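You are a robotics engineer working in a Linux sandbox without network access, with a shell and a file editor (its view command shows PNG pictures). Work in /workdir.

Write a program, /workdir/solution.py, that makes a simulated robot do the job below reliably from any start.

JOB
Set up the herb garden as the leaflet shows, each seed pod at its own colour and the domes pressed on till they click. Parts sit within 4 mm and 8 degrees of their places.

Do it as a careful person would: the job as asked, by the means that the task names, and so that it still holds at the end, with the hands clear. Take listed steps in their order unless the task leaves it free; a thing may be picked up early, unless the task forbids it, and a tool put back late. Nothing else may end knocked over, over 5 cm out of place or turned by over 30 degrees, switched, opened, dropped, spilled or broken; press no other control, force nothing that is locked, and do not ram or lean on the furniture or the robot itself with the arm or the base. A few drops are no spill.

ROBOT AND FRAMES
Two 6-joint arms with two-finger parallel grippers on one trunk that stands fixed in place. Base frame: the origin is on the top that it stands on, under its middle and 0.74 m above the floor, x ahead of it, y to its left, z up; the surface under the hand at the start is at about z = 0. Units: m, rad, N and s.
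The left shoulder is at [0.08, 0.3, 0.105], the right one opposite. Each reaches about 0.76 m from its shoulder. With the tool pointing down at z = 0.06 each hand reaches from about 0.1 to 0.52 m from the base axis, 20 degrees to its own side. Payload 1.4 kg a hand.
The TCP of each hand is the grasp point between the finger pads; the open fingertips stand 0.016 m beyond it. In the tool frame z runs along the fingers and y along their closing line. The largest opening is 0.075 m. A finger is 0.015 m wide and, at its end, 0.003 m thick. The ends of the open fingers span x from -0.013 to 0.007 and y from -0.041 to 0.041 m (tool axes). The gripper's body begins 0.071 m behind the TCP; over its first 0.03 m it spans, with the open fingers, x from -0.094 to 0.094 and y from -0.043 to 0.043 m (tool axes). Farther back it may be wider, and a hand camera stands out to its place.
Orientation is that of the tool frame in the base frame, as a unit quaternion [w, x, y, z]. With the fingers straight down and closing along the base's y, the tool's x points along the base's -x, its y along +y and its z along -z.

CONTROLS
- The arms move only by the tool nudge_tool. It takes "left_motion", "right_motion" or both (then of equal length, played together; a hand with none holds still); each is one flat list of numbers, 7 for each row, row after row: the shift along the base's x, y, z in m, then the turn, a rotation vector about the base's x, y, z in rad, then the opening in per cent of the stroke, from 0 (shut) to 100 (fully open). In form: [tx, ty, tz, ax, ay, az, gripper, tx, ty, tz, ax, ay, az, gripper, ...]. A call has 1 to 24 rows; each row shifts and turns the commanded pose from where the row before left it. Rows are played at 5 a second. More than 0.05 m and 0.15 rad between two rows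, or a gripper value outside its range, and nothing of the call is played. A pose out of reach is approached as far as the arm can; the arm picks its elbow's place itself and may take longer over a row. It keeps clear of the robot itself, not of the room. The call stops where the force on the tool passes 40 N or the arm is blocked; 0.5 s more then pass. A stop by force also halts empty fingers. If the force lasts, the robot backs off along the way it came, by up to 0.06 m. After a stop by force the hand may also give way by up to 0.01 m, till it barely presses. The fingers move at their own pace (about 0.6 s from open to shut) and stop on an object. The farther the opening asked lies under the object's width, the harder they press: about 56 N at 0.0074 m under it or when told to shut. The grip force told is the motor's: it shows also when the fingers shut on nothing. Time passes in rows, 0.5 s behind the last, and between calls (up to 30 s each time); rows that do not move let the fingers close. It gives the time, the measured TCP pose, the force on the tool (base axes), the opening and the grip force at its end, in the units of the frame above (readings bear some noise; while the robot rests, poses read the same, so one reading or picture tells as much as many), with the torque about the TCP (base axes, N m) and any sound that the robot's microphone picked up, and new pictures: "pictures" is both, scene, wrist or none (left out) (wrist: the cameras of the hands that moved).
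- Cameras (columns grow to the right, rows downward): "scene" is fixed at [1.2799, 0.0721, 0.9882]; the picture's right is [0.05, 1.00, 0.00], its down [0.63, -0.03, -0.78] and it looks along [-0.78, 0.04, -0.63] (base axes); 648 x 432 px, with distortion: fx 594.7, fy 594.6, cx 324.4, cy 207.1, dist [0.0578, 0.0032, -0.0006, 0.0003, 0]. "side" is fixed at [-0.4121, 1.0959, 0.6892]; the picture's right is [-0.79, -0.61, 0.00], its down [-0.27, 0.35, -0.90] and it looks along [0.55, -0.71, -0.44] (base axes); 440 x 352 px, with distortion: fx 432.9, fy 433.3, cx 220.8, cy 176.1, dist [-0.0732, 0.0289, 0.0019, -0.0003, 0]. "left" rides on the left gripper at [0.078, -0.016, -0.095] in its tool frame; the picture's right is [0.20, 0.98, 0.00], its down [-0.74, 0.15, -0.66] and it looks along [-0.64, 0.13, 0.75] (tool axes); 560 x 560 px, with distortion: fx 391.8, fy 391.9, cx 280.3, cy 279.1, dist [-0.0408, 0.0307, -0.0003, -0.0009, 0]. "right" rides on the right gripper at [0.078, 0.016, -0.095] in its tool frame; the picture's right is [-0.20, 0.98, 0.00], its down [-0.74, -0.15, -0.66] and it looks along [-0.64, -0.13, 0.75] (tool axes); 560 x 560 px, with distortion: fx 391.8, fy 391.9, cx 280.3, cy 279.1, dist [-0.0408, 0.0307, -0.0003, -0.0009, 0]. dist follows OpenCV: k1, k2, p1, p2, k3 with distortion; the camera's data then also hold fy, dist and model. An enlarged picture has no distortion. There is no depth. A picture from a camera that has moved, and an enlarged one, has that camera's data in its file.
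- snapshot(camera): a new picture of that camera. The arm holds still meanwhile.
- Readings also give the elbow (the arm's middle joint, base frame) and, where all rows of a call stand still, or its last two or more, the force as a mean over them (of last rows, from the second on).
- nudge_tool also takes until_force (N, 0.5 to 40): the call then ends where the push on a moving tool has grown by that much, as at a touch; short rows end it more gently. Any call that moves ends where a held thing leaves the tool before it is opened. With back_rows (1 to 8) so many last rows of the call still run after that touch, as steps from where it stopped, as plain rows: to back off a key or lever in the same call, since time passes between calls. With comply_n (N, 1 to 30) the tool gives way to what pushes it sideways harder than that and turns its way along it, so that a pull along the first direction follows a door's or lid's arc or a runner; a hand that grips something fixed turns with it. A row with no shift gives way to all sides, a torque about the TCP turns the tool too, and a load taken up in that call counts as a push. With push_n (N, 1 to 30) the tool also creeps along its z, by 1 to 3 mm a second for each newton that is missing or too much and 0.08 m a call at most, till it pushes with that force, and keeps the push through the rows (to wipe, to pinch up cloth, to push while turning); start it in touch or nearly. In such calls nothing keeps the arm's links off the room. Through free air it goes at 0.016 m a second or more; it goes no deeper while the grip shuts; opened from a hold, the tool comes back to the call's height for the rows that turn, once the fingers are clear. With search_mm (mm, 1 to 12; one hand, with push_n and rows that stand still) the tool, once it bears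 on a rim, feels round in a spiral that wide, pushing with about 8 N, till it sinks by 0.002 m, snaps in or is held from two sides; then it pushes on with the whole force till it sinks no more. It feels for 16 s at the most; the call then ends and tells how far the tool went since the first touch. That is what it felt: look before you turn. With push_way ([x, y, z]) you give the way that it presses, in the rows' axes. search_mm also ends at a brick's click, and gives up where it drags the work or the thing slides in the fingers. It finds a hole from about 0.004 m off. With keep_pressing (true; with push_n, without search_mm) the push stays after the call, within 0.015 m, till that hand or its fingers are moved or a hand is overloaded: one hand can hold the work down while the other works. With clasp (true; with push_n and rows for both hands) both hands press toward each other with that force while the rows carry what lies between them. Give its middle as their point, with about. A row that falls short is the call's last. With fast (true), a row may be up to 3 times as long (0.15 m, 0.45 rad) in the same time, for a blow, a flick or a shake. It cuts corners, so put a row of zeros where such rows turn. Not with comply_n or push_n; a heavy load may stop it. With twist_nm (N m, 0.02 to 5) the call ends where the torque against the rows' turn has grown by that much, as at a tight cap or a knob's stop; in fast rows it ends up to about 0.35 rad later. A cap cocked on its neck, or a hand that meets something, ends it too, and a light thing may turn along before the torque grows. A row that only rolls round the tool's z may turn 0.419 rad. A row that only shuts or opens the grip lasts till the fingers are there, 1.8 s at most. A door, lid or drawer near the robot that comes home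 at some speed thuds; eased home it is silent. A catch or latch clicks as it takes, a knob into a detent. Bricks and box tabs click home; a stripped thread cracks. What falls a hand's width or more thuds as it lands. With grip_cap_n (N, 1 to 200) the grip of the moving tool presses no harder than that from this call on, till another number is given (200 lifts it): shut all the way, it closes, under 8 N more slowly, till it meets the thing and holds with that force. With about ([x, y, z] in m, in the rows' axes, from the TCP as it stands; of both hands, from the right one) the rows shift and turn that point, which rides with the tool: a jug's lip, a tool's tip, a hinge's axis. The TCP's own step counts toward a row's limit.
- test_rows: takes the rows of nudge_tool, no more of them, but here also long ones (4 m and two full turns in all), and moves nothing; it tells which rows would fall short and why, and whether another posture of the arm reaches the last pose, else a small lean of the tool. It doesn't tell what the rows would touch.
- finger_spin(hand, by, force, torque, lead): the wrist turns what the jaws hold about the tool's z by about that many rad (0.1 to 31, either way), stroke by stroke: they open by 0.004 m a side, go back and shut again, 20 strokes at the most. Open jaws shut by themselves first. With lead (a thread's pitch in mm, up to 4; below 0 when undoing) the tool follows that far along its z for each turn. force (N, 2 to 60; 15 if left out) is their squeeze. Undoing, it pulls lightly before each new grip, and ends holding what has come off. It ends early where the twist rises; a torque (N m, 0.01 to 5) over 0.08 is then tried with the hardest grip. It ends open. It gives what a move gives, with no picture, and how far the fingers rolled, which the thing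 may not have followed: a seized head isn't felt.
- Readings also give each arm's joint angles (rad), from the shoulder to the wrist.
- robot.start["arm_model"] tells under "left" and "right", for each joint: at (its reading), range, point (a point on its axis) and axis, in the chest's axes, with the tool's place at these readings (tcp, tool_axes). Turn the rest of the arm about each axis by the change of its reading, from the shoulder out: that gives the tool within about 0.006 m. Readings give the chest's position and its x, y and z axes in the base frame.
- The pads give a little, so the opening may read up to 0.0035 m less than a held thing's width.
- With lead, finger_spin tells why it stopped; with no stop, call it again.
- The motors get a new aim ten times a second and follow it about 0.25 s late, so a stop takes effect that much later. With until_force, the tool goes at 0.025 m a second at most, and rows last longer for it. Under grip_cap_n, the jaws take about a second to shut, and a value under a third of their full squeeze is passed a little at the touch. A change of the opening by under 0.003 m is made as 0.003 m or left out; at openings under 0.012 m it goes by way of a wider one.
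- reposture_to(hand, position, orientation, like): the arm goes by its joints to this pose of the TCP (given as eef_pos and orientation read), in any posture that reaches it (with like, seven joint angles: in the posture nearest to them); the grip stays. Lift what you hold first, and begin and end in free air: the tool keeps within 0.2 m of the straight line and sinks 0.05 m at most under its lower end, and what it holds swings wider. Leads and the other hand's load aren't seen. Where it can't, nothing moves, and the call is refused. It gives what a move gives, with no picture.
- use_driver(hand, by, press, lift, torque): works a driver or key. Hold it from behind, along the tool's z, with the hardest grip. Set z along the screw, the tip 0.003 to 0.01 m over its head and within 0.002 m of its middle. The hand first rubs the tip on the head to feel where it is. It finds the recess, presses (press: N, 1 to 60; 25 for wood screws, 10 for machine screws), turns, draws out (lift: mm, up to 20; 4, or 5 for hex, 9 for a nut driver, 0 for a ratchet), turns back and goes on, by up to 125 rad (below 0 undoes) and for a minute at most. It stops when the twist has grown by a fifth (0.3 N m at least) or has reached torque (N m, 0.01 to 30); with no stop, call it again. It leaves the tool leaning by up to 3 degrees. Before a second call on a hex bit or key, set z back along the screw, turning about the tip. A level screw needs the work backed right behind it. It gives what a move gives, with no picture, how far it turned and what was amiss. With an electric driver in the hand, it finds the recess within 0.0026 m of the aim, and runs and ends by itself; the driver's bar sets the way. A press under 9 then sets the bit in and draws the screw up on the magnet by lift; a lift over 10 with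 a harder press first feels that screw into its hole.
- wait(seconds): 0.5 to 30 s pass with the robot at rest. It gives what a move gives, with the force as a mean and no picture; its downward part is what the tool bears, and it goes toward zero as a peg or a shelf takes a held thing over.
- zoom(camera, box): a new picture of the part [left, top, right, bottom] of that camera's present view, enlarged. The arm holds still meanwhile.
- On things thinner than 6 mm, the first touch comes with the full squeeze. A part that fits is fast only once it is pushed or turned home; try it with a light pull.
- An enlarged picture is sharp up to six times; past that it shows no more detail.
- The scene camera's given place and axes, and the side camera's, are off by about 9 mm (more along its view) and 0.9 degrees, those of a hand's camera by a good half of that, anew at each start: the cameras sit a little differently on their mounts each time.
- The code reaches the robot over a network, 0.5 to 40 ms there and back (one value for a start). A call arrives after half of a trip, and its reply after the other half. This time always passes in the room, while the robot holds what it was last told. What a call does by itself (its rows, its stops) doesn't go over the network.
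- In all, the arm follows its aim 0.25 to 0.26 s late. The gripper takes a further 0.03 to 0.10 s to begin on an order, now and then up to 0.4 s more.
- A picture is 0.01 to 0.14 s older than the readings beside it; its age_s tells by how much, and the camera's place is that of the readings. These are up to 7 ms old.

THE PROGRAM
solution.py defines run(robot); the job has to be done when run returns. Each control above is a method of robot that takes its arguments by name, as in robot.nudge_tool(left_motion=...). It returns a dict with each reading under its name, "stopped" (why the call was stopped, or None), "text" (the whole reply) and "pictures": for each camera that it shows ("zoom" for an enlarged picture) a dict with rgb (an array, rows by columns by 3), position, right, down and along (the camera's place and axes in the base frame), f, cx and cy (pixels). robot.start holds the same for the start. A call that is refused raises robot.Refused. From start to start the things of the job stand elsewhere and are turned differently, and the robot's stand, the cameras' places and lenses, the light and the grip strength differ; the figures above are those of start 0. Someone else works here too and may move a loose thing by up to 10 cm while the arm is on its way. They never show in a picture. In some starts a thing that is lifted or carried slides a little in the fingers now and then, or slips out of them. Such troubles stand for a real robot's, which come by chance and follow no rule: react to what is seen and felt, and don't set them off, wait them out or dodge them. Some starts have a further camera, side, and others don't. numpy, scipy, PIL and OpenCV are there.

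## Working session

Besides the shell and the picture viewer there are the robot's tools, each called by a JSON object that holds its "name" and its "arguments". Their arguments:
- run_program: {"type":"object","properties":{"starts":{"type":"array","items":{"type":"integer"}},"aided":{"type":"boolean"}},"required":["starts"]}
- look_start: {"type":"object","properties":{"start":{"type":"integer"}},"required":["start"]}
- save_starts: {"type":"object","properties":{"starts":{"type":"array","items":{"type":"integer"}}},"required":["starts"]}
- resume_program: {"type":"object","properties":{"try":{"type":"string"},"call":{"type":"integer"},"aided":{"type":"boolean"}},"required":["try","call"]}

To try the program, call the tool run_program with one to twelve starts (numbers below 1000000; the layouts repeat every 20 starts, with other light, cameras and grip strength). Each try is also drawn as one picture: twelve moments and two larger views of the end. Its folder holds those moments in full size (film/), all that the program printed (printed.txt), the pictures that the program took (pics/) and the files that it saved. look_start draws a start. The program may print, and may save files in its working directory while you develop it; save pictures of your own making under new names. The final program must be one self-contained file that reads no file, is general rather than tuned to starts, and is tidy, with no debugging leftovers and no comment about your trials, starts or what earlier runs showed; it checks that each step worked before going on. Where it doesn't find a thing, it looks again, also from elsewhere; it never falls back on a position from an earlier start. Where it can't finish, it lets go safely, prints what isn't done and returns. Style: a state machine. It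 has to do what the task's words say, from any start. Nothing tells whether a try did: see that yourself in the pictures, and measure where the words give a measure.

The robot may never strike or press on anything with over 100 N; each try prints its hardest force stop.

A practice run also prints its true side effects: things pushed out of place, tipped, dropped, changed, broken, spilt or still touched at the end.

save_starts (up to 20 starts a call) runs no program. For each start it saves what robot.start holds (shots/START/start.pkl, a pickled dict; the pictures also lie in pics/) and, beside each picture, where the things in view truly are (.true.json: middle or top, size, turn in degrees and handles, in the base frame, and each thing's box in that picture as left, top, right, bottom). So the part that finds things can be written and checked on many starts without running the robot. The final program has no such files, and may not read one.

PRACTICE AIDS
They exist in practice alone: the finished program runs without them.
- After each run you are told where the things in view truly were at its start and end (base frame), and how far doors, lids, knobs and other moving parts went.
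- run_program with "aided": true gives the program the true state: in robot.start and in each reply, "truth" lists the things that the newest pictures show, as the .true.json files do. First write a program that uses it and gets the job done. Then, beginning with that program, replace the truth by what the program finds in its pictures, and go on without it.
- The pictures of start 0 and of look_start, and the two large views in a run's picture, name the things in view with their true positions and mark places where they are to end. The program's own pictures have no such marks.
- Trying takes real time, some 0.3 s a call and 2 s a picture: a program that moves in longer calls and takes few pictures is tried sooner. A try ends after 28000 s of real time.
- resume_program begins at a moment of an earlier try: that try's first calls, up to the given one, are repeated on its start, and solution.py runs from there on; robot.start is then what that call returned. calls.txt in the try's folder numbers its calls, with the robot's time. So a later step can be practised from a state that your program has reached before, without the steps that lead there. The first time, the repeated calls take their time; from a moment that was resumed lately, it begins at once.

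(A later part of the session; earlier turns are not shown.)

```bash
cd /workdir && cat src/c_filter.py src/d_vision.py
```

```text
# ----------------------------------------------------------------------------------------------
# What is believed about the world: a tree of frames whose links are unknowns of one Kalman filter.

class Unknown:
    """Six uncertain numbers: a pose, or the offsets of an arm's joints."""

    def __init__(self, value):
        self.value = value

    def corrected(self, value, step):
        self.value = value + step if value.ndim == 1 else value @ exp(step)


class Filter:
    def __init__(self):
        self.unknowns, self.cov = [], np.zeros((0, 0))

    def slot(self, unknown):
        start = 6 * self.unknowns.index(unknown)
        return slice(start, start + 6)

    def add(self, value, sigma):
        self.unknowns.append(Unknown(value))
        self.cov = np.pad(self.cov, (0, 6))
        self.loosen(self.unknowns[-1], sigma)
        return self.unknowns[-1]

    def remove(self, unknown):
        slot = self.slot(unknown)
        self.cov = np.delete(np.delete(self.cov, slot, 0), slot, 1)
        self.unknowns.remove(unknown)

    def loosen(self, unknown, sigma, keep=1.0):
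        """Adds doubt to an unknown; keep below 1 also forgets part of what was learnt about it."""
        slot = self.slot(unknown)
        self.cov[slot] *= keep
        self.cov[:, slot] *= keep
        self.cov[slot, slot] += np.diag(np.square(sigma))

    def values(self):
        return [unknown.value for unknown in self.unknowns]

    def state(self):
        return self.values(), self.cov.copy()

    def restore(self, state):
        self.assume(state[0], np.zeros(len(state[1])))
        self.cov = state[1].copy()

    def assume(self, values, step):
        for unknown, value, part in zip(self.unknowns, values, step.reshape(-1, 6)):
            unknown.corrected(value, part)

    def measure(self, jacobian, residual, sigma):
        reach = self.cov @ jacobian.T
        gain = reach @ np.linalg.inv(jacobian @ reach + np.diag(np.square(sigma)))
        self.assume(self.values(), gain @ residual)
        self.shrink(gain @ reach.T)

    def shrink(self, amount):
        self.cov = self.cov - (amount + amount.T) / 2


class Frame:
    """A pose that hangs on its parent's by an unknown."""

    def __init__(self, belief, parent, link):
        self.belief, self.parent, self.link = belief, parent, link

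    def parent_pose(self):
        return self.parent.pose() if self.parent else np.eye(4)

    def pose(self):
        return self.parent_pose() @ self.link.value

    def twists(self):
        return adjoint(self.pose())

    def jacobian(self):
        """How the pose moves, as a twist in the world, with the filter's unknowns."""
        result = self.parent.jacobian() if self.parent else np.zeros((6, len(self.belief.cov)))
        result[:, self.belief.slot(self.link)] += self.twists()
        return result

    def jacobian_from(self, other):
        """How the pose moves relative to another frame, as a twist in its own axes."""
        return adjoint(inverse(self.pose())) @ (self.jacobian() - (other.jacobian() if other else 0))

    def hang_on(self, parent):
        """Changes the parent and leaves the pose and all that is known about it as they are."""
        belief, slot, rows = self.belief, self.belief.slot(self.link), self.jacobian_from(parent)
        belief.cov[slot] = rows @ belief.cov
        belief.cov[:, slot] = belief.cov @ rows.T
        place, self.parent = self.pose(), parent
        self.link.value = inverse(self.parent_pose()) @ place

    def put(self, parent, local, sigma):
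        """Starts anew at a pose relative to a parent."""
        self.parent, self.link.value = parent, local
        self.belief.loosen(self.link, sigma, keep=0.0)

    def pin(self, other, local, sigma):
        """Takes it as measured that the pose relative to another frame is this one."""
        relative = inverse(other.pose()) @ self.pose() if other else self.pose()
        self.belief.measure(self.jacobian_from(other), log(inverse(relative) @ local), sigma)

    def hangs_on(self, other):
        return self is other or (self.parent is not None and self.parent.hangs_on(other))


class JointFrame(Frame):
    """The tool on an arm's foot, at joint readings that are off by unknown offsets."""

    def __init__(self, belief, parent, link, side, joints):
        super().__init__(belief, parent, link)
        self.side, self.joints = side, joints

    def pose(self):
        return self.parent_pose() @ forward(self.side, self.joints + self.link.value)[0]

    def twists(self):
        return adjoint(self.parent_pose()) @ joint_twists(self.side, self.joints + self.link.value)


@dataclass(eq=False)
class Thing:
    kind: str
    shape: Shape
    frame: Frame
    misses: int = 0


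class Solids:
    """Convex solids in the world, for lines of sight and for clearance."""

    def __init__(self, placed_shapes):
        solids = [planes @ inverse(place) for place, shape in placed_shapes for planes in shape.solids]
        solids = solids or [np.array([[0, 0, 1.0, 1.0]])]
        self.planes = np.vstack(solids)
        self.starts = np.cumsum([0] + [len(planes) for planes in solids[:-1]])

    def heights(self, points):
        return points @ self.planes[:, :3].T + self.planes[:, 3]

    def distance(self, points):
        return np.maximum.reduceat(self.heights(points), self.starts, axis=1).min(1)

    def hide(self, eye, points, grown):
        """Whether the solids, grown by so much, lie between the eye and each point."""
        height = self.heights(points) - grown
        slope = self.heights(eye) - grown - height
        crossing = -height / np.where(np.abs(slope) < 1e-12, 1e-12, slope)
        enter = np.maximum.reduceat(np.where(slope < 0, crossing, 0), self.starts, axis=1)
        leave = np.minimum.reduceat(np.where(slope < 0, 1, crossing), self.starts, axis=1)
        return (np.maximum(enter, 0) < np.minimum(leave, 1)).any(1)


# ----------------------------------------------------------------------------------------------
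# Pictures, and fitting shapes to them.

# Red against blue, green against both, the tolerance of these, and the range of log brightness.
COLOURS = {
    "green": (-0.05, 0.69, 0.28, 4.0, 6.0), "purple": (-0.23, -0.58, 0.2, 4.0, 6.0),
    "yellow": (1.25, 0.54, 0.26, 4.2, 6.0), "pink": (0.32, -0.45, 0.18, 4.3, 6.0),
    "blue": (-0.85, 0.08, 0.35, 4.0, 6.0), "white": (0.04, 0.02, 0.2, 4.7, 6.0),
    "slate": (-0.1, 0.01, 0.22, 4.2, 5.35), "black": (-0.02, 0.0, 0.25, 3.0, 4.9),
}
COLOUR_NAMES = [*COLOURS, "label", "not white"]
DIRECTIONS = 8
BLURS = np.array([1.0, 2.0, 4.0, 7.0])
HALF_CONTRAST = 0.035
RANDOM = np.random.default_rng(0)


class View:
    """A picture, the frame of its camera, and the robot's solids at that moment."""

    def __init__(self, picture, camera, robot_solids):
        self.rgb, self.camera, self.robot_solids = picture["rgb"], camera, robot_solids
        self.focal = np.array([picture["f"], picture.get("fy", picture["f"])])
        self.centre = np.array([picture["cx"], picture["cy"]])
        self.distortion = np.array(picture.get("dist", np.zeros(5)), float)
        self.size = np.array(self.rgb.shape[1::-1])
        red, green, blue = cv2.split(cv2.GaussianBlur(np.log(self.rgb.astype(np.float32) + 25), (0, 0), 0.8))
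        self.tones = np.dstack([(red + green + blue) / 3, 1.3 * (red - blue), 1.5 * green - 0.75 * (red + blue)])
        self.maps, self.covered = {}, None

    def project(self, points):
        """Pixels of points that are given in the camera's axes."""
        depth = np.maximum(points[..., 2], MM)
        x, y = np.clip(points[..., 0] / depth, -1.3, 1.3), np.clip(points[..., 1] / depth, -1.3, 1.3)
        k1, k2, p1, p2, k3 = self.distortion
        r = x * x + y * y
        radial = 1 + r * (k1 + r * (k2 + r * k3))
        return np.stack([x * radial + 2 * p1 * x * y + p2 * (r + 2 * x * x),
                         y * radial + p1 * (r + 2 * y * y) + 2 * p2 * x * y], -1) * self.focal + self.centre

    def inside(self, pixels, border=4):
        return ((pixels > border) & (pixels < self.size - 1 - border)).all(-1)

    def box(self, point, radius):
        """The part of the picture that shows a ball at a point in the camera's axes; None if that is most of it."""
        half = np.maximum(self.focal[0] * radius / max(point[2], MM), self.size[1] / 12) * self.size / self.size[1]
        if half[1] > 0.4 * self.size[1]:
            return None
        middle = np.clip(self.project(point), half, self.size - half)
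        return [int(v) for v in (*(middle - half), *(middle + half))]

    def shows(self, pixels):
        """Whether these pixels lie in the picture and are not taken up by the robot."""
        if self.covered is None:
            grid = np.stack(np.meshgrid(*(np.arange(2, n + 2, 4) for n in self.size)), -1)
            camera, slopes = self.camera.pose(), (grid.reshape(-1, 2) - self.centre) / self.focal
            rays = np.column_stack([slopes, np.ones(len(slopes))]) @ camera[:3, :3].T
            ends = camera[:3, 3] + rays * (camera[2, 3] - 0.03) / np.maximum(-rays[:, 2:], 0.05)
            self.covered = self.robot_solids.hide(camera[:3, 3], ends, 2 * MM).reshape(grid.shape[:2])
        column, row = (np.clip(pixels[..., k], 0, self.size[k] - 1).astype(np.int32) // 4 for k in (0, 1))
        return self.inside(pixels) & ~self.covered[row, column]

    def edge_maps(self):
        dx, dy = (cv2.Sobel(self.tones, cv2.CV_32F, *order) / 8 for order in ((1, 0), (0, 1)))
        xx, xy, yy = (dx * dx).sum(2), (dx * dy).sum(2), (dy * dy).sum(2)
        angles = np.arange(DIRECTIONS, dtype=np.float32) * np.pi / DIRECTIONS
        along = [np.sqrt(np.abs(c * c * xx + 2 * c * s * xy + s * s * yy)) for c, s in zip(np.cos(angles), np.sin(angles))]
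        strengths = [np.maximum(along[k] - 1.3 * along[k - DIRECTIONS // 2], 0) for k in range(DIRECTIONS)]
        return [strength / (strength + HALF_CONTRAST) for strength in strengths]

    def colour_maps(self):
        light, a, b = cv2.split(self.tones)
        maps = [np.exp(-((a - a0) ** 2 + (b - b0) ** 2) / (2 * tolerance ** 2))
                * np.clip(np.minimum(light - low, high - light) / 0.3 + 0.5, 0, 1)
                for a0, b0, tolerance, low, high in COLOURS.values()]
        return maps + [np.max(maps[:len(POD_COLOURS)], axis=0), 1 - maps[COLOUR_NAMES.index("white")]]

    def evidence(self, layers, pixels, blur):
        """From 0 to 1: an edge of some direction, or a colour, near these pixels."""
        blur = BLURS[np.abs(np.log(BLURS / max(blur, 0.1))).argmin()]
        if not self.maps:
            self.maps[0] = [(layer * 255).astype(np.uint8) for layer in self.edge_maps() + self.colour_maps()]
        if blur not in self.maps:
            disc = cv2.getStructuringElement(cv2.MORPH_ELLIPSE, (2 * int(blur / 2) + 1,) * 2)
            self.maps[blur] = np.array([cv2.GaussianBlur(cv2.dilate(layer, disc), (0, 0), 0.7 * blur)
                                        for layer in self.maps[0]])
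        column, row = (np.clip(pixels[..., k] + 0.5, 0, self.size[k] - 1).astype(np.int32) for k in (0, 1))
        return self.maps[blur][layers, row, column] * np.float32(1 / 255)

    def nearest_edges(self, pixels, normals, reach):
        """For each point the offset along its normal to the most likely edge, and how clear that is."""
        span = int(np.ceil(reach)) + 1
        steps = np.arange(-span - 1, span + 2)
        lines = pixels[:, None] + steps[:, None] * normals[:, None]
        tangents = normals[:, None, ::-1] * [1, -1]
        profile = sum(cv2.remap(self.tones, (lines + k * tangents).astype(np.float32), None, cv2.INTER_LINEAR,
                                borderMode=cv2.BORDER_REPLICATE) for k in (-2, 0, 2)) / 3
        slope = np.linalg.norm(profile[:, 2:] - profile[:, :-2], axis=2) / 2
        before, here, after = slope[:, :-2], slope[:, 1:-1], slope[:, 2:]
        clarity = (here >= after) * (here > before) * (here > 0.01) * here / (here + HALF_CONTRAST)
        offsets = steps[2:-2] + np.clip((before - after) / np.minimum(2 * (before - 2 * here + after), -1e-9), -0.5, 0.5)
        best = np.arange(len(pixels)), (clarity * np.exp(-0.5 * (offsets / (0.6 * reach)) ** 2)).argmax(1)
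        return offsets[best], clarity[best]


def direction_layers(tangents):
    return np.round(np.arctan2(-tangents[..., 0], tangents[..., 1]) * DIRECTIONS / np.pi).astype(int) % DIRECTIONS


def colour_layers(shape):
    return DIRECTIONS + np.array([COLOUR_NAMES.index(colour) for colour in shape.colours], int)


class Sight:
    """One thing as one view should show it. slack is how far its picture lies off the filter's pose."""

    def __init__(self, view, thing):
        self.view, self.thing, self.slack = view, thing, np.zeros(6)
        self.shown = self.spots_shown = None

    def relative(self):
        return inverse(self.view.camera.pose()) @ self.thing.frame.pose() @ exp(self.slack)

    def choose_points(self, solids):
        """Notes which points of the shape are in plain view."""
        view, shape, relative = self.view, self.thing.shape, self.relative()
        camera, eye = view.camera.pose(), inverse(relative)[:3, 3]
        points, _, weights = shape.outline(eye)
        seen = apply(relative, np.vstack([points, shape.spots[:, :3]]))
        shown = np.r_[weights > 0, shape.facing(eye)] & (seen[:, 2] > 0.03) & view.inside(view.project(seen))
        total = max(weights.sum(), 1e-9)
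        if shown.any():
            world = apply(camera @ relative @ exp(-self.slack) @ inverse(relative), seen[shown])
            hidden = solids.hide(camera[:3, 3], world, -0.7 * MM)
            if self.thing.kind != "gripper":
                hidden |= view.robot_solids.hide(camera[:3, 3], apply(camera, seen[shown]), 0.5 * MM)
            shown[shown] = ~hidden
        self.shown, self.spots_shown = np.flatnonzero(shown[:len(points)]), np.flatnonzero(shown[len(points):])
        self.amount = weights[self.shown].sum()
        self.share = self.amount / total

    def project(self):
        """Pixels of the shown edge points and spots, and how they move with a twist of the thing."""
        view, shape, relative = self.view, self.thing.shape, self.relative()
        points, tangents, self.weights = (a[self.shown] for a in shape.outline(inverse(relative)[:3, 3]))
        count, points = len(points), np.vstack([points, shape.spots[self.spots_shown, :3]])
        seen = apply(relative, points)
        self.pixels = view.project(seen)
        slopes = np.stack([view.project(seen + 1e-5 * axis) - self.pixels for axis in relative[:3, :3].T], -1) / 1e-5
        self.motion = np.concatenate([slopes, np.cross(points[:, None], slopes)], -1)
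        tangents = unit(np.einsum("nij,nj->ni", slopes[:count], tangents))
        self.normals = tangents[:, ::-1] * [1, -1]
        self.layers = np.r_[direction_layers(tangents), colour_layers(shape)[self.spots_shown]]
        self.tolerance = np.hypot(0.6, 0.3 * MM * view.focal[0] / np.median(seen[:, 2]))

    def match(self, reach):
        count = len(self.shown)
        self.offsets, self.clarity = self.view.nearest_edges(self.pixels[:count], self.normals, reach * self.tolerance)
        self.rows = np.einsum("ni,nij->nj", self.normals, self.motion[:count])

    def normal_equations(self, step):
        misfit = (self.offsets - self.rows @ step) / self.tolerance
        weights = self.weights * self.clarity / (1 + misfit ** 2) / (1.5 * self.tolerance) ** 2
        return (self.rows.T * weights) @ self.rows, (self.rows.T * weights) @ self.offsets

    def support(self):
        """From 0 to 1: how well the edges, and how well the colours, are borne out."""
        count = len(self.shown)
        evidence = self.view.evidence(self.layers, self.pixels, 1.0)
        hits = np.exp(-0.5 * (self.offsets / self.tolerance) ** 2) * (self.clarity > 0) * np.minimum(evidence[:count] / 0.3, 1)
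        return hits @ self.weights / max(self.weights.sum(), 1e-9), evidence[count:].mean() if len(evidence) > count + 2 else 1.0

    def borne_out(self):
        edges, colours = self.support()
        return edges > 0.3 and colours > 0.2


def search(sights, roots):
    """Finds where the sights lie within their doubt; roots turn standard normal numbers into their twists.

    Returns the best such numbers and the directions among them that were searched."""
    view = sights[0].view
    motion = np.concatenate([sight.motion @ root for sight, root in zip(sights, roots)])
    pixels, layers = (np.concatenate([getattr(sight, name) for sight in sights]) for name in ("pixels", "layers"))
    weights = np.concatenate([np.r_[sight.weights, np.full(len(sight.spots_shown), 1.5)] for sight in sights])
    picked = RANDOM.permutation(len(pixels))[:500]
    motion, pixels, layers, weights = motion[picked], pixels[picked], layers[picked], weights[picked] / weights[picked].sum()
    _, sizes, ways = np.linalg.svd((motion * np.sqrt(weights)[:, None, None]).reshape(-1, motion.shape[2]), full_matrices=False)
    tolerance = np.mean([sight.tolerance for sight in sights])
    count = min(6, int((sizes > 0.6 * tolerance).sum()))
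    if not count:
        return np.zeros(motion.shape[2]), ways[:0]
    sizes, ways = sizes[:count], ways[:count]
    motion = (motion @ ways.T).reshape(-1, count).astype(np.float32)
    blur = np.clip(sizes[0] / 4, tolerance, BLURS[-1])
    samples = RANDOM.normal(0, 1.4, (2500 if sizes[0] > 8 * tolerance else 700, count))
    for _ in range(3 + int(np.log(blur / tolerance) / np.log(1.4))):
        moved = pixels.astype(np.float32) + (samples.astype(np.float32) @ motion.T).reshape(len(samples), -1, 2)
        scores = view.evidence(layers, moved, blur) @ weights - 0.002 * (samples ** 2).sum(1)
        best = samples[np.argsort(-scores)[:30]]
        children = np.repeat(best, 15, 0)
        samples = np.vstack([best, children + RANDOM.normal(size=children.shape) * np.minimum(0.7 * blur / sizes, 0.7)])
        blur = max(blur / 1.4, 0.7 * tolerance)
    return best[0] @ ways, ways


class Fit:
    """Fits things to a view and corrects the filter by those that the picture bears out."""

    SLACK = spread(0.12, 0.12)

    def __init__(self, belief, view, things, others=()):
        self.belief, self.view = belief, view
        self.bystanders = [thing for thing in (*things, *others) if not thing.shape.clear and thing.kind != "gripper"]
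        self.prior, self.step = belief.values(), np.zeros(len(belief.cov))
        self.sights = [Sight(view, thing) for thing in things]
        self.seen, self.missed = {}, {}
        self.choose_points()
        if self.sights:
            self.locate()
            self.choose_points()
        for reach in (4, 3):
            self.refine(reach)
        self.drop_unsupported()
        for reach in (3, 2.5):
            self.refine(reach)
        self.seen = {sight.thing: sight for sight in self.sights}
        if self.sights:
            belief.shrink(self.gained)
        else:
            belief.assume(self.prior, 0 * self.step)

    def support(self, thing):
        return self.seen[thing].support()[0] if thing in self.seen else 0.0

    def share(self, thing):
        """How much of the thing's outline should be in plain view."""
        sight = self.seen.get(thing) or self.missed.get(thing)
        return sight.share if sight else 0.0

    def choose_points(self):
        solids = Solids([(thing.frame.pose(), thing.shape) for thing in self.bystanders])
        for sight in self.sights:
            sight.choose_points(solids)
        self.sights = [sight for sight in self.sights if sight.amount > 12 and sight.share > 0.08]

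    def linearised(self):
        jacobian = np.vstack([sight.thing.frame.jacobian_from(self.view.camera) for sight in self.sights])
        reach = self.belief.cov @ jacobian.T
        return jacobian, reach, np.tile(self.SLACK ** 2, len(self.sights))

    def locate(self):
        """A coarse search: first for all things together, then for each one within what doubt is left."""
        jacobian, reach, _ = self.linearised()
        variances, axes = np.linalg.eigh(jacobian @ reach)
        keep = variances > 1e-12
        roots = (axes[:, keep] * np.sqrt(variances[keep])).reshape(len(self.sights), 6, -1)
        for sight in self.sights:
            sight.project()
        best, ways = search(self.sights, roots)
        self.step = reach @ (axes[:, keep] / np.sqrt(variances[keep])) @ best
        self.belief.assume(self.prior, self.step)
        for sight, root in zip(self.sights, roots):
            rest = root - 0.9 * root @ ways.T @ ways
            sight.project()
            sight.slack = rest @ search([sight], [rest])[0]

    def refine(self, reach_in_tolerances):
        if not self.sights:
            return
        for sight in self.sights:
            sight.project()
            sight.match(reach_in_tolerances)
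        jacobian, reach, slack = self.linearised()
        doubt = jacobian @ reach + np.diag(slack)
        start = jacobian @ self.step + np.concatenate([sight.slack for sight in self.sights])
        size, change = len(start), np.zeros(len(start))
        information, pull = np.zeros((size, size)), np.zeros(size)
        for _ in range(5):
            for k, sight in zip(range(0, size, 6), self.sights):
                information[k:k + 6, k:k + 6], pull[k:k + 6] = sight.normal_equations(change[k:k + 6])
            system = np.eye(size) + information @ doubt
            weights = np.linalg.solve(system, information @ start + pull)
            change = doubt @ weights - start
        self.step, self.gained = reach @ weights, reach @ np.linalg.solve(system, information) @ reach.T
        self.belief.assume(self.prior, self.step)
        for sight, part in zip(self.sights, (slack * weights).reshape(-1, 6)):
            sight.slack = part

    def drop_unsupported(self):
        for sight in self.sights:
            sight.project()
            sight.match(2.5)
        self.missed = {sight.thing: sight for sight in self.sights if not sight.borne_out()}
        self.sights = [sight for sight in self.sights if sight.thing not in self.missed]


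class Scan:
    """Searches a view for a shape that rests in some attitude. A place is a row of x, y, z and heading."""

    def __init__(self, shape, view, rest, headings):
        self.shape, self.view, self.rest, self.headings = shape, view, rest, headings
        self.camera = view.camera.pose()
        points = apply(rest, shape.outline(X)[0])
        self.middle, self.radius = shape.extent()
        self.swing = np.hypot(*points[:, :2].T).max()
        self.step = np.clip(self.radius / 8, 6 * MM, 12 * MM)

    def pose(self, place):
        return pose(place[:3], rot(Z, place[3])) @ self.rest

    def score(self, places, shape, blur, edges=True):
        """From 0 to 1 for each place. Every colour of the shape has to be there, and so has its outline."""
        if len(places) > 4000:
            parts = np.array_split(places, len(places) // 4000 + 1)
            return np.concatenate([self.score(part, shape, blur, edges) for part in parts])
        view, turns = self.view, Rotation.from_rotvec(places[:, 3:] * Z).as_matrix()
        axes = (turns @ self.rest[:3, :3]).transpose(0, 2, 1) @ self.camera[:3, :3]
        offsets = apply(inverse(self.camera), places[:, :3] + turns @ self.rest[:3, 3])[:, None]
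        eyes = -(offsets @ axes.transpose(0, 2, 1))[:, 0]
        blur *= view.focal[0] / np.median(np.linalg.norm(eyes - self.middle, axis=1))
        layers = colour_layers(shape)
        groups = (layers[:, None] == np.unique(layers)).astype(float)
        pixels = view.project(shape.spots[:, :3] @ axes + offsets)
        shown = shape.facing(eyes) & view.shows(pixels)
        tint = (((view.evidence(layers, pixels, blur / 2) * shown) @ groups + 0.3) / (shown @ groups + 1)).prod(1)
        if not edges:
            return tint
        points, tangents, weights = shape.outline(eyes)
        seen, tangents = points @ axes + offsets, tangents @ axes
        tangents = tangents[..., :2] * seen[..., 2:] - seen[..., :2] * tangents[..., 2:]
        pixels = view.project(seen)
        shown = weights * view.shows(pixels) / np.maximum(weights.sum(1, keepdims=True), 1e-9)
        outline = (view.evidence(direction_layers(tangents), pixels, blur) * shown).sum(1) / (shown.sum(1) + 0.3)
        return outline * tint ** (0.5 / max(groups.shape[1], 1))

    def places(self, low, high):
        """A grid of the places between two corners that lie in the picture."""
        heights = np.unique(low[2] + (high[2] - low[2]) * np.array([0.2, 0.8]))
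        grid = np.stack(np.meshgrid(*(np.arange(low[k], high[k], self.step) for k in (0, 1)), heights), -1).reshape(-1, 3)
        seen = apply(inverse(self.camera), grid + Z * apply(self.rest, self.middle)[2])
        grid = grid[(seen[:, 2] > 0.05) & self.view.inside(self.view.project(seen))]
        turns = np.arange(0, self.headings, min(1.3 * self.step / self.swing, 30 * DEG)) if self.headings else [0.0]
        return np.column_stack([np.repeat(grid, len(turns), 0), np.tile(turns, len(grid))])

    def best(self, low, high, taken, count):
        """The most likely poses between two corners, clear of the solids that are taken, with their scores."""
        places, step = self.places(low, high), self.step
        if not len(places):
            return []
        rough = self.score(places, self.shape.thinned(20), step, edges=not len(self.shape.spots))
        places = places[np.argsort(-rough)[:2500]]
        scale, seeds = np.array([1, 1, 0, self.swing]), []
        for place in places[np.argsort(-self.score(places, self.shape.thinned(70), 0.6 * step))[:400]]:
            apart = all(np.linalg.norm((place - seed) * scale) > 3.5 * step for seed in seeds)
            if apart and taken.distance(apply(self.pose(place), self.middle)[None])[0] > 4 * MM:
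                seeds.append(place)
            if len(seeds) == count:
                break
        return [self.polish(seed, low[2], high[2]) for seed in seeds]

    def polish(self, place, lowest, highest):
        best, score = place[None], 0.0
        scale = np.array([1, 1, 1.3, bool(self.headings) / min(self.swing, 0.1)])
        for size in self.step * np.array([0.7, 0.45, 0.3, 0.2]):
            places = np.repeat(best, 96 // len(best), 0)
            places = np.vstack([best, places + RANDOM.normal(size=places.shape) * size * scale])
            places[:, 2] = np.clip(places[:, 2], lowest, highest)
            scores = self.score(places, self.shape.thinned(130), max(0.7 * size, self.radius / 50))
            best, score = places[np.argsort(-scores)[:6]], scores.max()
        return score, self.pose(best[0])
```

```bash
cd /workdir && cat src/e_arm.py src/f_plan.py src/g_world.py
```

```text
# ----------------------------------------------------------------------------------------------
# The arms.

HAND_TRANSIENT = spread(0.7, 0.22)
FRICTION_LAG = np.array([0.3, 0.9, 0.5, 0.4, 0.42, 0.42]) * DEG
FULL_WIDTH = 75 * MM
WIND_UP = 10 * MM


def camera_pose(picture):
    u, _, v = np.linalg.svd(np.column_stack([picture["right"], picture["down"], picture["along"]]))
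    return pose(picture["position"], u @ v)


def camera_mount(side):
    return camera_pose({"position": (0.078, -0.016 * side, -0.095), "right": (0.2016 * side, 0.9795, 0),
                        "down": (-0.7393, 0.1522 * side, -0.6559), "along": (-0.6425, 0.1322 * side, 0.7548)})


class Arm:
    """An arm's frames in the filter, and its motion in joint readings."""

    def __init__(self, name, belief, reply):
        self.name, self.side, self.belief = name, SIDES[name], belief

        def link(parent, value, sigma):
            return Frame(belief, parent, belief.add(value, sigma))

        self.foot = link(None, foot(self.side), spread((6, 6, 4), 0.7))
        offsets = belief.add(np.zeros(6), np.array([1, 1.5, 1.5, 2.5, 2.5, 2.5]) * DEG)
        self.chain = JointFrame(belief, self.foot, offsets, self.side, np.zeros(6))
        self.flange = link(self.chain, np.eye(4), spread(1.5, 0.5))
        self.hand = link(self.flange, np.eye(4), HAND_TRANSIENT)
        self.camera = link(self.hand, camera_mount(self.side), spread((3.2, 3.2, 5.5), 0.25))
        self.chain.joints = np.delete(reply[name + "_joint angles"], 2)
        self.read(reply)
        self.opening, self.held = FULL_WIDTH, None
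        self.command, self.bias, self.way = self.joints, np.zeros(6), np.zeros(6)

    @property
    def joints(self):
        return self.chain.joints

    def read(self, reply):
        """Takes the readings over; the tool's position refines the coarsely rounded joint angles."""
        q = np.delete(reply[self.name + "_joint angles"], 2)
        tool = forward(self.side, q)[0]
        slopes = (adjoint(pose(-tool[:3, 3])) @ joint_twists(self.side, q))[:3]
        miss = reply[self.name + "_eef_pos"] - (foot(self.side) @ tool)[:3, 3]
        q = q + slopes.T @ np.linalg.solve(slopes @ slopes.T + 0.1 * np.eye(3), miss)
        moved = np.abs(q - self.joints).max()
        if moved > 0.15 * DEG:
            keep = 0.9 * np.exp(-moved / (25 * DEG))
            self.hand.link.value = exp(keep * log(self.hand.link.value))
            self.belief.loosen(self.hand.link, HAND_TRANSIENT * np.sqrt(1 - keep ** 2), keep)
        self.chain.joints = q
        self.width = reply[self.name + "_width"]

    def tool_at(self, q):
        """Where the tool truly is at these readings."""
        return self.foot.pose() @ forward(self.side, q + self.chain.link.value)[0] @ self.tool_error()

    def tool_error(self):
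        return self.flange.link.value @ self.hand.link.value

    def joints_for(self, tool):
        """The readings at which the tool truly is at this pose, or None."""
        q = backward(self.side, inverse(self.foot.pose()) @ tool @ inverse(self.tool_error()))
        return None if q is None else q - self.chain.link.value

    def placed_shapes(self, whole=True):
        """The solids of the hand and, if the whole arm is wanted, of its links and camera."""
        placed = [(self.hand.pose(), gripper_shape(self.width))]
        if whole:
            links, corners = Shape(), np.vstack([np.eye(3), -np.eye(3)])
            points = forward(self.side, self.joints + self.chain.link.value)[1][:5] / MM
            for start, end in zip(points, points[1:]):
                links.solid(np.vstack([start + 62 * corners, end + 62 * corners]))
            rod = apply(inverse(self.foot.pose()) @ self.hand.pose(), np.array([(86, -18 * self.side, -104), (0, 0, -140)]) * MM) / MM
            links.solid(np.vstack([rod[0] + 25 * corners, rod[1] + 10 * corners]))
            placed.append((self.foot.pose(), links))
        return placed

    def balls(self, q, opening):
        """Centres and radii of balls that cover the hand and forearm at these readings."""
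        centres, radii = hand_balls(self.side, round(opening, 3))
        elbow, wrist = apply(self.foot.pose(), forward(self.side, q + self.chain.link.value)[1][2:4])
        links = [wrist + (elbow - wrist) * share for share in (0, 0.3, 0.6)]
        return np.vstack([apply(self.tool_at(q), centres), links]), np.r_[radii, [45 * MM] * 3]


@functools.lru_cache(maxsize=None)
def hand_balls(side, opening):
    half = opening / MM / 2
    finger = [(4, 1.7, 14.7, 2.2), (-5.5, 1.7, 12.5, 2.2), *((x, 2.7, 3, 3) for x in (4, -5, -14)),
              *((x, 4, -11, 4.5) for x in (3, -7, -16, -25)), *((x, 7, -27, 8) for x in (-1, -18, -35)),
              *((x, 11, -45, 12) for x in (-5, -27, -50))]
    balls = [(x, g * (half + y), z, r) for x, y, z, r in finger for g in (1, -1)]
    balls += [(x, g * (half + 20), -72, 22) for x in (-70, -38, -6) for g in (-1, -0.33, 0.33, 1)]
    balls += [(-44, 0, -120, 42), (-44, 0, -175, 45), (86, -18 * side, -104, 21), (45, -10 * side, -122, 14)]
    balls = np.array(balls) * MM
    return balls[:, :3], balls[:, 3]


class Rig:
    """The robot's controls: moves that allow for the joints' friction, and pictures."""

    def __init__(self, robot, belief):
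        self.robot, self.belief = robot, belief
        self.arms = [Arm(name, belief, robot.start) for name in SIDES]
        self.fixed = {name: Frame(belief, None, belief.add(camera_pose(picture), spread((7, 7, 14), 0.7)))
                      for name, picture in robot.start["pictures"].items() if name not in SIDES}
        self.lenses = {name: View(picture, None, None) for name, picture in robot.start["pictures"].items()}
        self.reply = robot.start

    def other(self, arm):
        return self.arms[1 - self.arms.index(arm)]

    def play(self, arm, commands, **options):
        """Sends joint commands as rows. Returns whether they were all played."""
        for first in range(0, len(commands), 24):
            rows, before = [], forward(arm.side, arm.command)[0]
            for arm.command in commands[first:first + 24]:
                after = forward(arm.side, arm.command)[0]
                rows += [*(after - before)[:3, 3], *rotvec(after[:3, :3] @ before[:3, :3].T), 100 * arm.opening / FULL_WIDTH]
                before = after
            self.reply = self.robot.nudge_tool(**{arm.name + "_motion": [float(v) for v in rows]}, **options)
            for each in self.arms:
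                each.read(self.reply)
            if self.reply["stopped"]:
                arm.command, arm.bias, arm.way = arm.joints, np.zeros(6), np.zeros(6)
                return False
        return True

    def follow(self, arm, path, free=True, **options):
        """Leads the joint readings along a path; each command lies ahead by the friction's lag.

        In free air, what lag is left at the end goes into the next commands."""
        commands, before, run = [], arm.joints, np.zeros(6)
        for q in path:
            way = np.where(np.abs(q - before) > 0.02 * DEG, np.sign(q - before), arm.way)
            run = np.where(way == arm.way, run, 0) + np.abs(q - before)
            arm.way, before = way, q
            commands.append(q + arm.bias + way * FRICTION_LAG)
        played = self.play(arm, commands + commands[-1:], **options)
        if played and free:
            arm.bias = arm.bias + np.clip(path[-1] - arm.joints, -2 * DEG, 2 * DEG) * np.where(run > 0.3 * DEG, 0.8, 0.4)
        return played

    def sweep(self, arm, goal):
        """Moves by the joints, easing in and out."""
        path = joint_path(arm.side, arm.joints, goal, 0.022, 0.075)
        shares = (1 - np.cos(np.pi * np.arange(1, len(path) + 2) / (len(path) + 1))) / 2
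        return self.follow(arm, [arm.joints + (goal - arm.joints) * share for share in shares])

    def glide(self, arm, tool, step=8 * MM, **options):
        """Moves the tool along a straight line, as far as the arm reaches."""
        start = arm.hand.pose()
        travel, turn = (tool - start)[:3, 3], rotvec(tool[:3, :3] @ start[:3, :3].T)
        count = int(max(np.linalg.norm(travel) / step, np.linalg.norm(turn) / 0.06)) + 1
        path = [arm.joints_for(pose(start[:3, 3] + travel * k / count, rot(unit(turn), np.linalg.norm(turn) * k / count) @ start[:3, :3]))
                for k in range(1, count + 1)]
        path = list(itertools.takewhile(lambda q: margin(q) > 0.015, path))
        return bool(path) and self.follow(arm, path, **options) and len(path) == count

    def settle(self, arm, tool, onward, point, tolerance):
        """Brings a point that rides with the tool to its goal, with the joints wound up for going onward."""
        goal, ahead = (arm.joints_for(pose(onward * length) @ tool) for length in (0, WIND_UP))
        if min(margin(goal), margin(ahead)) < 0:
            return False
        back = goal - np.where(ahead > goal, 1, -1) * np.maximum(np.abs(ahead - goal), 0.45 * DEG)
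        back = np.clip(back, JOINTS_LOW + 0.01, JOINTS_HIGH - 0.01)
        for _ in range(4):
            lead = joint_path(arm.side, arm.joints, back, 0.008, 0.05)
            if not self.follow(arm, lead + [back, (back + goal) / 2, goal, goal]):
                return False
            miss = apply(arm.hand.pose(), point) - apply(tool, point)
            if np.linalg.norm(np.cross(miss, onward)) < tolerance and abs(miss @ onward) < 2 * MM:
                break
        return True

    def press(self, arm, force, way, seconds, **options):
        """Pushes along a direction with a force; the commanded pose creeps along with the tool."""
        before = arm.joints
        played = self.play(arm, [arm.command] * int(5 * seconds), push_n=force, push_way=[float(v) for v in way], **options)
        if played:
            arm.command = arm.command + arm.joints - before
        return played

    def open_to(self, arm, opening, force=None):
        arm.opening = float(np.clip(opening, 0, FULL_WIDTH))
        options = {"grip_cap_n": force} if force else {}
        return self.play(arm, [arm.command] * (5 if force else 2), **options)

    def view(self, name, around=None, radius=0.0, keep=False):
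        """A new picture, enlarged around a point if one is given. A kept view stays valid after the arm moves."""
        arm = next((arm for arm in self.arms if arm.name == name), None)
        camera = arm.camera if arm else self.fixed[name]
        box = None if around is None else self.lenses[name].box(apply(inverse(camera.pose()), around), radius)
        reply = self.robot.zoom(camera=name, box=box) if box else self.robot.snapshot(camera=name)
        if arm and keep:
            chain = JointFrame(self.belief, arm.foot, arm.chain.link, arm.side, arm.joints)
            hand = Frame(self.belief, Frame(self.belief, chain, arm.flange.link), self.belief.add(np.eye(4), HAND_TRANSIENT))
            camera = Frame(self.belief, hand, arm.camera.link)
        solids = Solids([placed for each in self.arms for placed in each.placed_shapes(each is not arm)])
        return View(reply["pictures"]["zoom" if box else name], camera, solids)

    def forget(self, view):
        if view.camera.parent and all(view.camera is not arm.camera for arm in self.arms):
            self.belief.remove(view.camera.parent.link)


def joint_path(side, start, goal, step, turn):
    """Even steps of the joints, none of which shifts or turns the tool by much more than is given."""
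    tools = [forward(side, start + (goal - start) * k / 6)[0] for k in range(7)]
    size = max(max(np.linalg.norm((b - a)[:3, 3]) / step, np.linalg.norm(rotvec(b[:3, :3] @ a[:3, :3].T)) / turn)
               for a, b in zip(tools, tools[1:]))
    count = int(6 * size) + 1
    return [start + (goal - start) * k / count for k in range(1, count + 1)]


# ----------------------------------------------------------------------------------------------
# Where the arms may go.

PAD = 8 * MM         # from the TCP to the middle of the pads
STANDOFF = 40 * MM
LIFT = 22 * MM
PLAY = 14 * MM       # by which the fingers open wider than a part


class Room:
    """The space that is free for one arm: clear of the things, the table and the other arm."""

    def __init__(self, arm, things, other_arm, floor=20 * MM):
        self.arm, self.floor = arm, floor
        things = [thing for thing in things if thing is not arm.held]
        self.solids = Solids([(thing.frame.pose(), thing.shape) for thing in things])
        self.other = Solids(other_arm.placed_shapes())
        self.farthest = max([thing.frame.pose()[0, 3] for thing in things] + [0.46])
        self.load = np.zeros((0, 3))
        if arm.held:
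            self.load = apply(inverse(arm.hand.pose()) @ arm.held.frame.pose(), arm.held.shape.outline(X)[0])

    def clearance(self, q, opening, loaded=False):
        centres, radii = self.arm.balls(q, opening)
        if loaded:
            centres = np.vstack([centres, apply(self.arm.tool_at(q), self.load)])
            radii = np.r_[radii, np.zeros(len(self.load))]
        # The leaflet leans behind the parts, and a mast stands between the arms.
        behind = self.farthest + 0.065 + 0.35 * centres[:, 2] - centres[:, 0]
        mast = np.hypot(centres[:, 0], centres[:, 1]) - 0.06
        gaps = [self.solids.distance(centres), self.other.distance(centres) - 15 * MM, centres[:, 2] - self.floor, behind, mast]
        return (np.min(gaps, axis=0) - radii).min()

    def overhead(self, q, height):
        """Joints for the tool lifted to a height, tilted outward and drawn in as far as that takes."""
        tool = self.arm.tool_at(q)
        out = unit((tool - self.arm.foot.pose())[:3, 3] * [1, 1, 0])
        for effort in range(25):
            place = tool[:3, 3] + Z * max(height - tool[2, 3], 0) - out * effort * 4 * MM
            lifted = self.arm.joints_for(pose(place, rot(np.cross(out, Z), effort * 1.5 * DEG) @ tool[:3, :3]))
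            if margin(lifted) > 0.05:
                return lifted
        return q

    def route(self, goal):
        """Waypoints to a goal: the lowest way that is well clear, else the clearest."""
        arm, best = self.arm, None
        opening = max(arm.opening, arm.width)
        enough = min(18 * MM, *(self.clearance(q, opening, True) - 2 * MM for q in (arm.joints, goal)))
        for height in (0, 0.15, 0.175, 0.2, 0.23, 0.26, 0.3):
            stops = [arm.joints, self.overhead(arm.joints, height), self.overhead(goal, height), goal]
            legs = [(a, b) for a, b in zip(stops, stops[1:]) if np.abs(a - b).max() > 0.5 * DEG]
            gap = np.inf
            for a, b in legs:
                path = joint_path(arm.side, a, b, 0.01, 0.06)
                for k, q in enumerate(path):
                    at_end = (a is stops[0] and k < 2) or (b is goal and k >= len(path) - 3)
                    gap = min(gap, self.clearance(q, opening, True) - (enough if at_end else max(enough, 12 * MM)))
            if best is None or gap > best[0]:
                best = gap, [b for _, b in legs]
            if gap >= 0:
                break
        return best[1]

    def lookout(self, point, distance, roll):
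        """Joints from which the hand's camera looks down on a point, which lies in the free half of its picture."""
        arm, options = self.arm, []
        toward = point - arm.foot.pose()[:3, 3]
        grid = itertools.product((-20, 0, 20), range(0, 51, 5), range(-90, 91, 30), (0.7, 0.85, 1, 1.2, 1.4, 1.7))
        for turn, tilt, spin, scale in grid:
            rotation = pointing(np.arctan2(toward[1], toward[0]) + turn * DEG, tilt * DEG) @ rot(Z, spin * DEG)
            tool = pose(rotation=rotation)
            tool[:3, 3] = point - apply(tool @ arm.camera.link.value, unit((0, -0.33, 1)) * distance * scale)
            q = arm.joints_for(tool)
            if margin(q) > 0.08 and np.linalg.norm((tool - arm.foot.pose())[:2, 3]) > 0.14:
                cost = abs(turn) / 80 + tilt / 25 + abs(spin - roll / DEG) / 60 + 2 * abs(np.log(scale))
                options.append((cost, len(options), q))
        return next((q for *_, q in sorted(options) if self.clearance(q, FULL_WIDTH, True) > 20 * MM), None)

    def effort(self, tool, opening, rise):
        """How awkward it is to work at a pose, to back off from it and to rise from it; inf where it can't be done."""
        joints = [self.arm.joints_for(place) for place in (tool, raised(tool, rise), backed(tool, STANDOFF))]
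        slack = min(margin(q) for q in joints)
        if slack < 0.06:
            return np.inf
        gap = min(self.clearance(q, opening) for q in joints)
        if gap < 1 * MM:
            return np.inf
        return 0.06 / min(slack, 0.4) + 6 * MM / min(gap, 12 * MM) + 0.25 * abs(joints[0][5]) + 0.5 * abs(joints[0][4] - np.pi / 2)


def backed(tool, distance):
    return tool @ pose(-distance * Z)


def parking(arm):
    out = 35 * DEG * arm.side
    return backward(arm.side, pose(rot(Z, out) @ (0.24, 0, 0.25), pointing(out, 25 * DEG)))


@dataclass
class Plan:
    cost: float
    arm: Arm
    grip: Grip
    tool: np.ndarray    # the tool in the part's frame
    goal: np.ndarray    # where the part is to go
    hover: float


def plan_transfer(rooms, spec, start, goal, hover):
    """The easiest way for one of the arms to take a part at its start and bring it to its goal, or None."""
    best, itself = None, Solids([(np.eye(4), spec.shape)])
    for tilt, grip, room in itertools.product(np.arange(0, 76, 5) * DEG, spec.grips, rooms):
        base, opening = tilt / (20 * DEG), grip.width * MM + PLAY
        if best and best.cost < base + 1.5:
            break
        tools = [backed(pose(np.array(grip.point) * MM, pointing(azimuth * DEG, tilt)), PAD) for azimuth in grip.azimuths]
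        centres, radii = hand_balls(room.arm.side, opening)
        takes = [room.effort(start @ tool, opening, LIFT) if (itself.distance(apply(tool, centres)) > radii).all() else np.inf
                 for tool in tools]
        if min(takes) == np.inf:
            continue
        puts = [room.effort(goal @ tool, opening, hover) for tool in tools]
        for i, j in itertools.product(range(len(tools)), repeat=2):
            turn = (grip.azimuths[j] - grip.azimuths[i]) * DEG
            cost = base + takes[i] + puts[j]
            if cost < (best.cost if best else np.inf) and spec.turnable(turn):
                best = Plan(cost, room.arm, grip, tools[i], goal @ pose(rotation=rot(Z, turn)), hover)
    return best


def plan_staging(rooms, spec, start, goal, hover, spots):
    """The first leg of a way by one of some flat spots, where the part is set down turned and taken anew, or None."""
    best, middle = None, apply(start, np.array(spec.grips[0].point) * MM)
    lowest = apply(start, spec.shape.outline(X)[0])[:, 2].min()
    for spot, turn in itertools.product(spots, np.arange(-180, 180, 30) * DEG):
        stage = pose(spot) @ pose(rotation=rot(Z, turn)) @ pose(-np.r_[middle[:2], lowest]) @ start
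        if rooms[0].solids.distance(apply(stage, spec.shape.outline(X)[0])).min() < 8 * MM:
            continue
        second = plan_transfer(rooms, spec, stage, goal, hover)
        first = second and plan_transfer(rooms, spec, start, stage, LIFT)
        if first and (best is None or first.cost + second.cost + abs(turn) < best[0]):
            best = first.cost + second.cost + abs(turn), first


# ----------------------------------------------------------------------------------------------
# Finding the things and keeping them in sight.

SURVEY_FLOOR = 0.16
WORK_AREA = np.array([0.12, -0.42, -2 * MM]), np.array([0.56, 0.7, 20 * MM])


class World:
    def __init__(self, robot):
        self.belief = Filter()
        self.rig = Rig(robot, self.belief)
        self.things = []

    def all(self, kind):
        return [thing for thing in self.things if thing.kind == kind]

    def missing(self, kind):
        return len(self.all(kind)) < KINDS[kind].count

    def forget(self, thing):
        self.things.remove(thing)
        self.belief.remove(thing.frame.link)

    def room(self, arm, without=None, **options):
        return Room(arm, [thing for thing in self.things if thing is not without], self.rig.other(arm), **options)

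    def travel(self, arm, goal, **options):
        return all(self.rig.sweep(arm, q) for q in self.room(arm, **options).route(goal))

    def park(self, arm, **options):
        return np.abs(arm.joints - parking(arm)).max() < 5 * DEG or self.travel(arm, parking(arm), **options)

    def fit(self, view, things=None):
        things = self.things if things is None else things
        return Fit(self.belief, view, things, [thing for thing in self.things if thing not in things])

    def observe(self, view, *wanted):
        """Fits all things to a view. Wanted ones that fit poorly are also sought somewhat farther off."""
        before = self.belief.state()
        fit = self.fit(view)
        for thing in wanted:
            if (thing in fit.seen or thing in fit.missed) and fit.support(thing) < KINDS[thing.kind].convincing:
                first = self.belief.state()
                self.belief.restore(before)
                self.belief.loosen(thing.frame.link, KINDS[thing.kind].doubt(thing.frame.parent is not None))
                loosened, second = self.belief.state(), self.fit(view)
                if second.support(thing) > fit.support(thing) + 0.08:
                    fit, before = second, loosened
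                else:
                    self.belief.restore(first)
        return fit

    def calibrate(self, arm):
        """Finds how the hand's camera sits, from the fingers in its picture."""
        gripper = Thing("gripper", gripper_shape(arm.width), arm.hand)
        return bool(Fit(self.belief, self.rig.view(arm.name), [gripper]).seen)

    def glance(self, arm, point, distance, roll=0.0, floor=SURVEY_FLOOR):
        """Points the hand's camera at a place and returns the view, if it gets there."""
        q = self.room(arm, floor=floor).lookout(point, distance, roll)
        if q is None or not self.travel(arm, q, floor=floor):
            return []
        return [self.rig.view(arm.name, keep=True)]

    def discover(self, kind, views, area=WORK_AREA):
        """Scans the views for things of a kind and adds those that fitting bears out."""
        spec, taken = KINDS[kind], self.taken()
        low, high = np.array(area)
        if spec.large:
            low[2] = high[2] = 0 if kind == "tank" else 12 * MM
        found = [(score, inverse(view.camera.pose()) @ place, view) for view in views
                 for score, place in Scan(spec.shape, view, np.eye(4), spec.headings).best(low, high, taken, 2 + spec.count)]
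        for _, seen, view in sorted(found, key=lambda item: -item[0])[:6 + 3 * spec.count]:
            place = view.camera.pose() @ seen
            if self.missing(kind) and self.taken().distance(apply(place, spec.shape.extent()[0])[None])[0] > 4 * MM:
                self.adopt(kind, place, view, views)

    def taken(self):
        return Solids([(thing.frame.pose(), thing.shape) for thing in self.things])

    def adopt(self, kind, place, first, views):
        """Takes a thing up at a pose found in one view, if that view and the others bear it out."""
        belief, spec, before = self.belief, KINDS[kind], self.belief.state()
        link = belief.add(inverse(first.camera.pose()) @ place, spread(7, (2, 2, 4 if spec.headings else 0.1)))
        thing = Thing(kind, spec.shape, Frame(belief, first.camera, link))
        thing.frame.hang_on(None)
        level = pose((*place[:2, 3], 0 if kind == "tank" else 10 * MM), rot(Z, heading(place)))
        thing.frame.pin(None, level, spread((99, 99, 0.5 if kind == "tank" else 7), (0.4, 0.4, 99)))
        supports, shares = [], []
        for view in sorted(views, key=lambda view: view is not first):
            fit = self.fit(view, [thing])
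            if view is first and fit.support(thing) < spec.convincing:
                break
            supports.append(fit.support(thing))
            shares.append(fit.share(thing))
        if sum(shares) > 0.35 and np.average(supports, weights=shares) > 0.7 * spec.convincing:
            self.things.append(thing)
            return True
        belief.remove(link)
        belief.restore(before)
        return False

    def survey(self):
        """Looks the table over from above with both hands and finds what things these views show."""
        rig, views = self.rig, []
        for arm in rig.arms:
            rig.glide(arm, raised(arm.hand.pose(), 0.02))
            rig.sweep(arm, self.room(arm).overhead(arm.joints, 0.22))
            rig.sweep(arm, parking(arm))
            self.calibrate(arm)
        for arm in rig.arms:
            for x, y, roll in ((0.33, 0.47, 90), (0.36, 0.2, 0), (0.28, 0.11, -90), (0.36, -0.06, -60)):
                views += self.glance(arm, np.array([x, y * arm.side, 0.03]), 0.36, roll * arm.side * DEG)
            self.park(arm, floor=SURVEY_FLOOR)
        for kind in KINDS:
            self.discover(kind, views)
        for view in views:
            rig.forget(view)
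```

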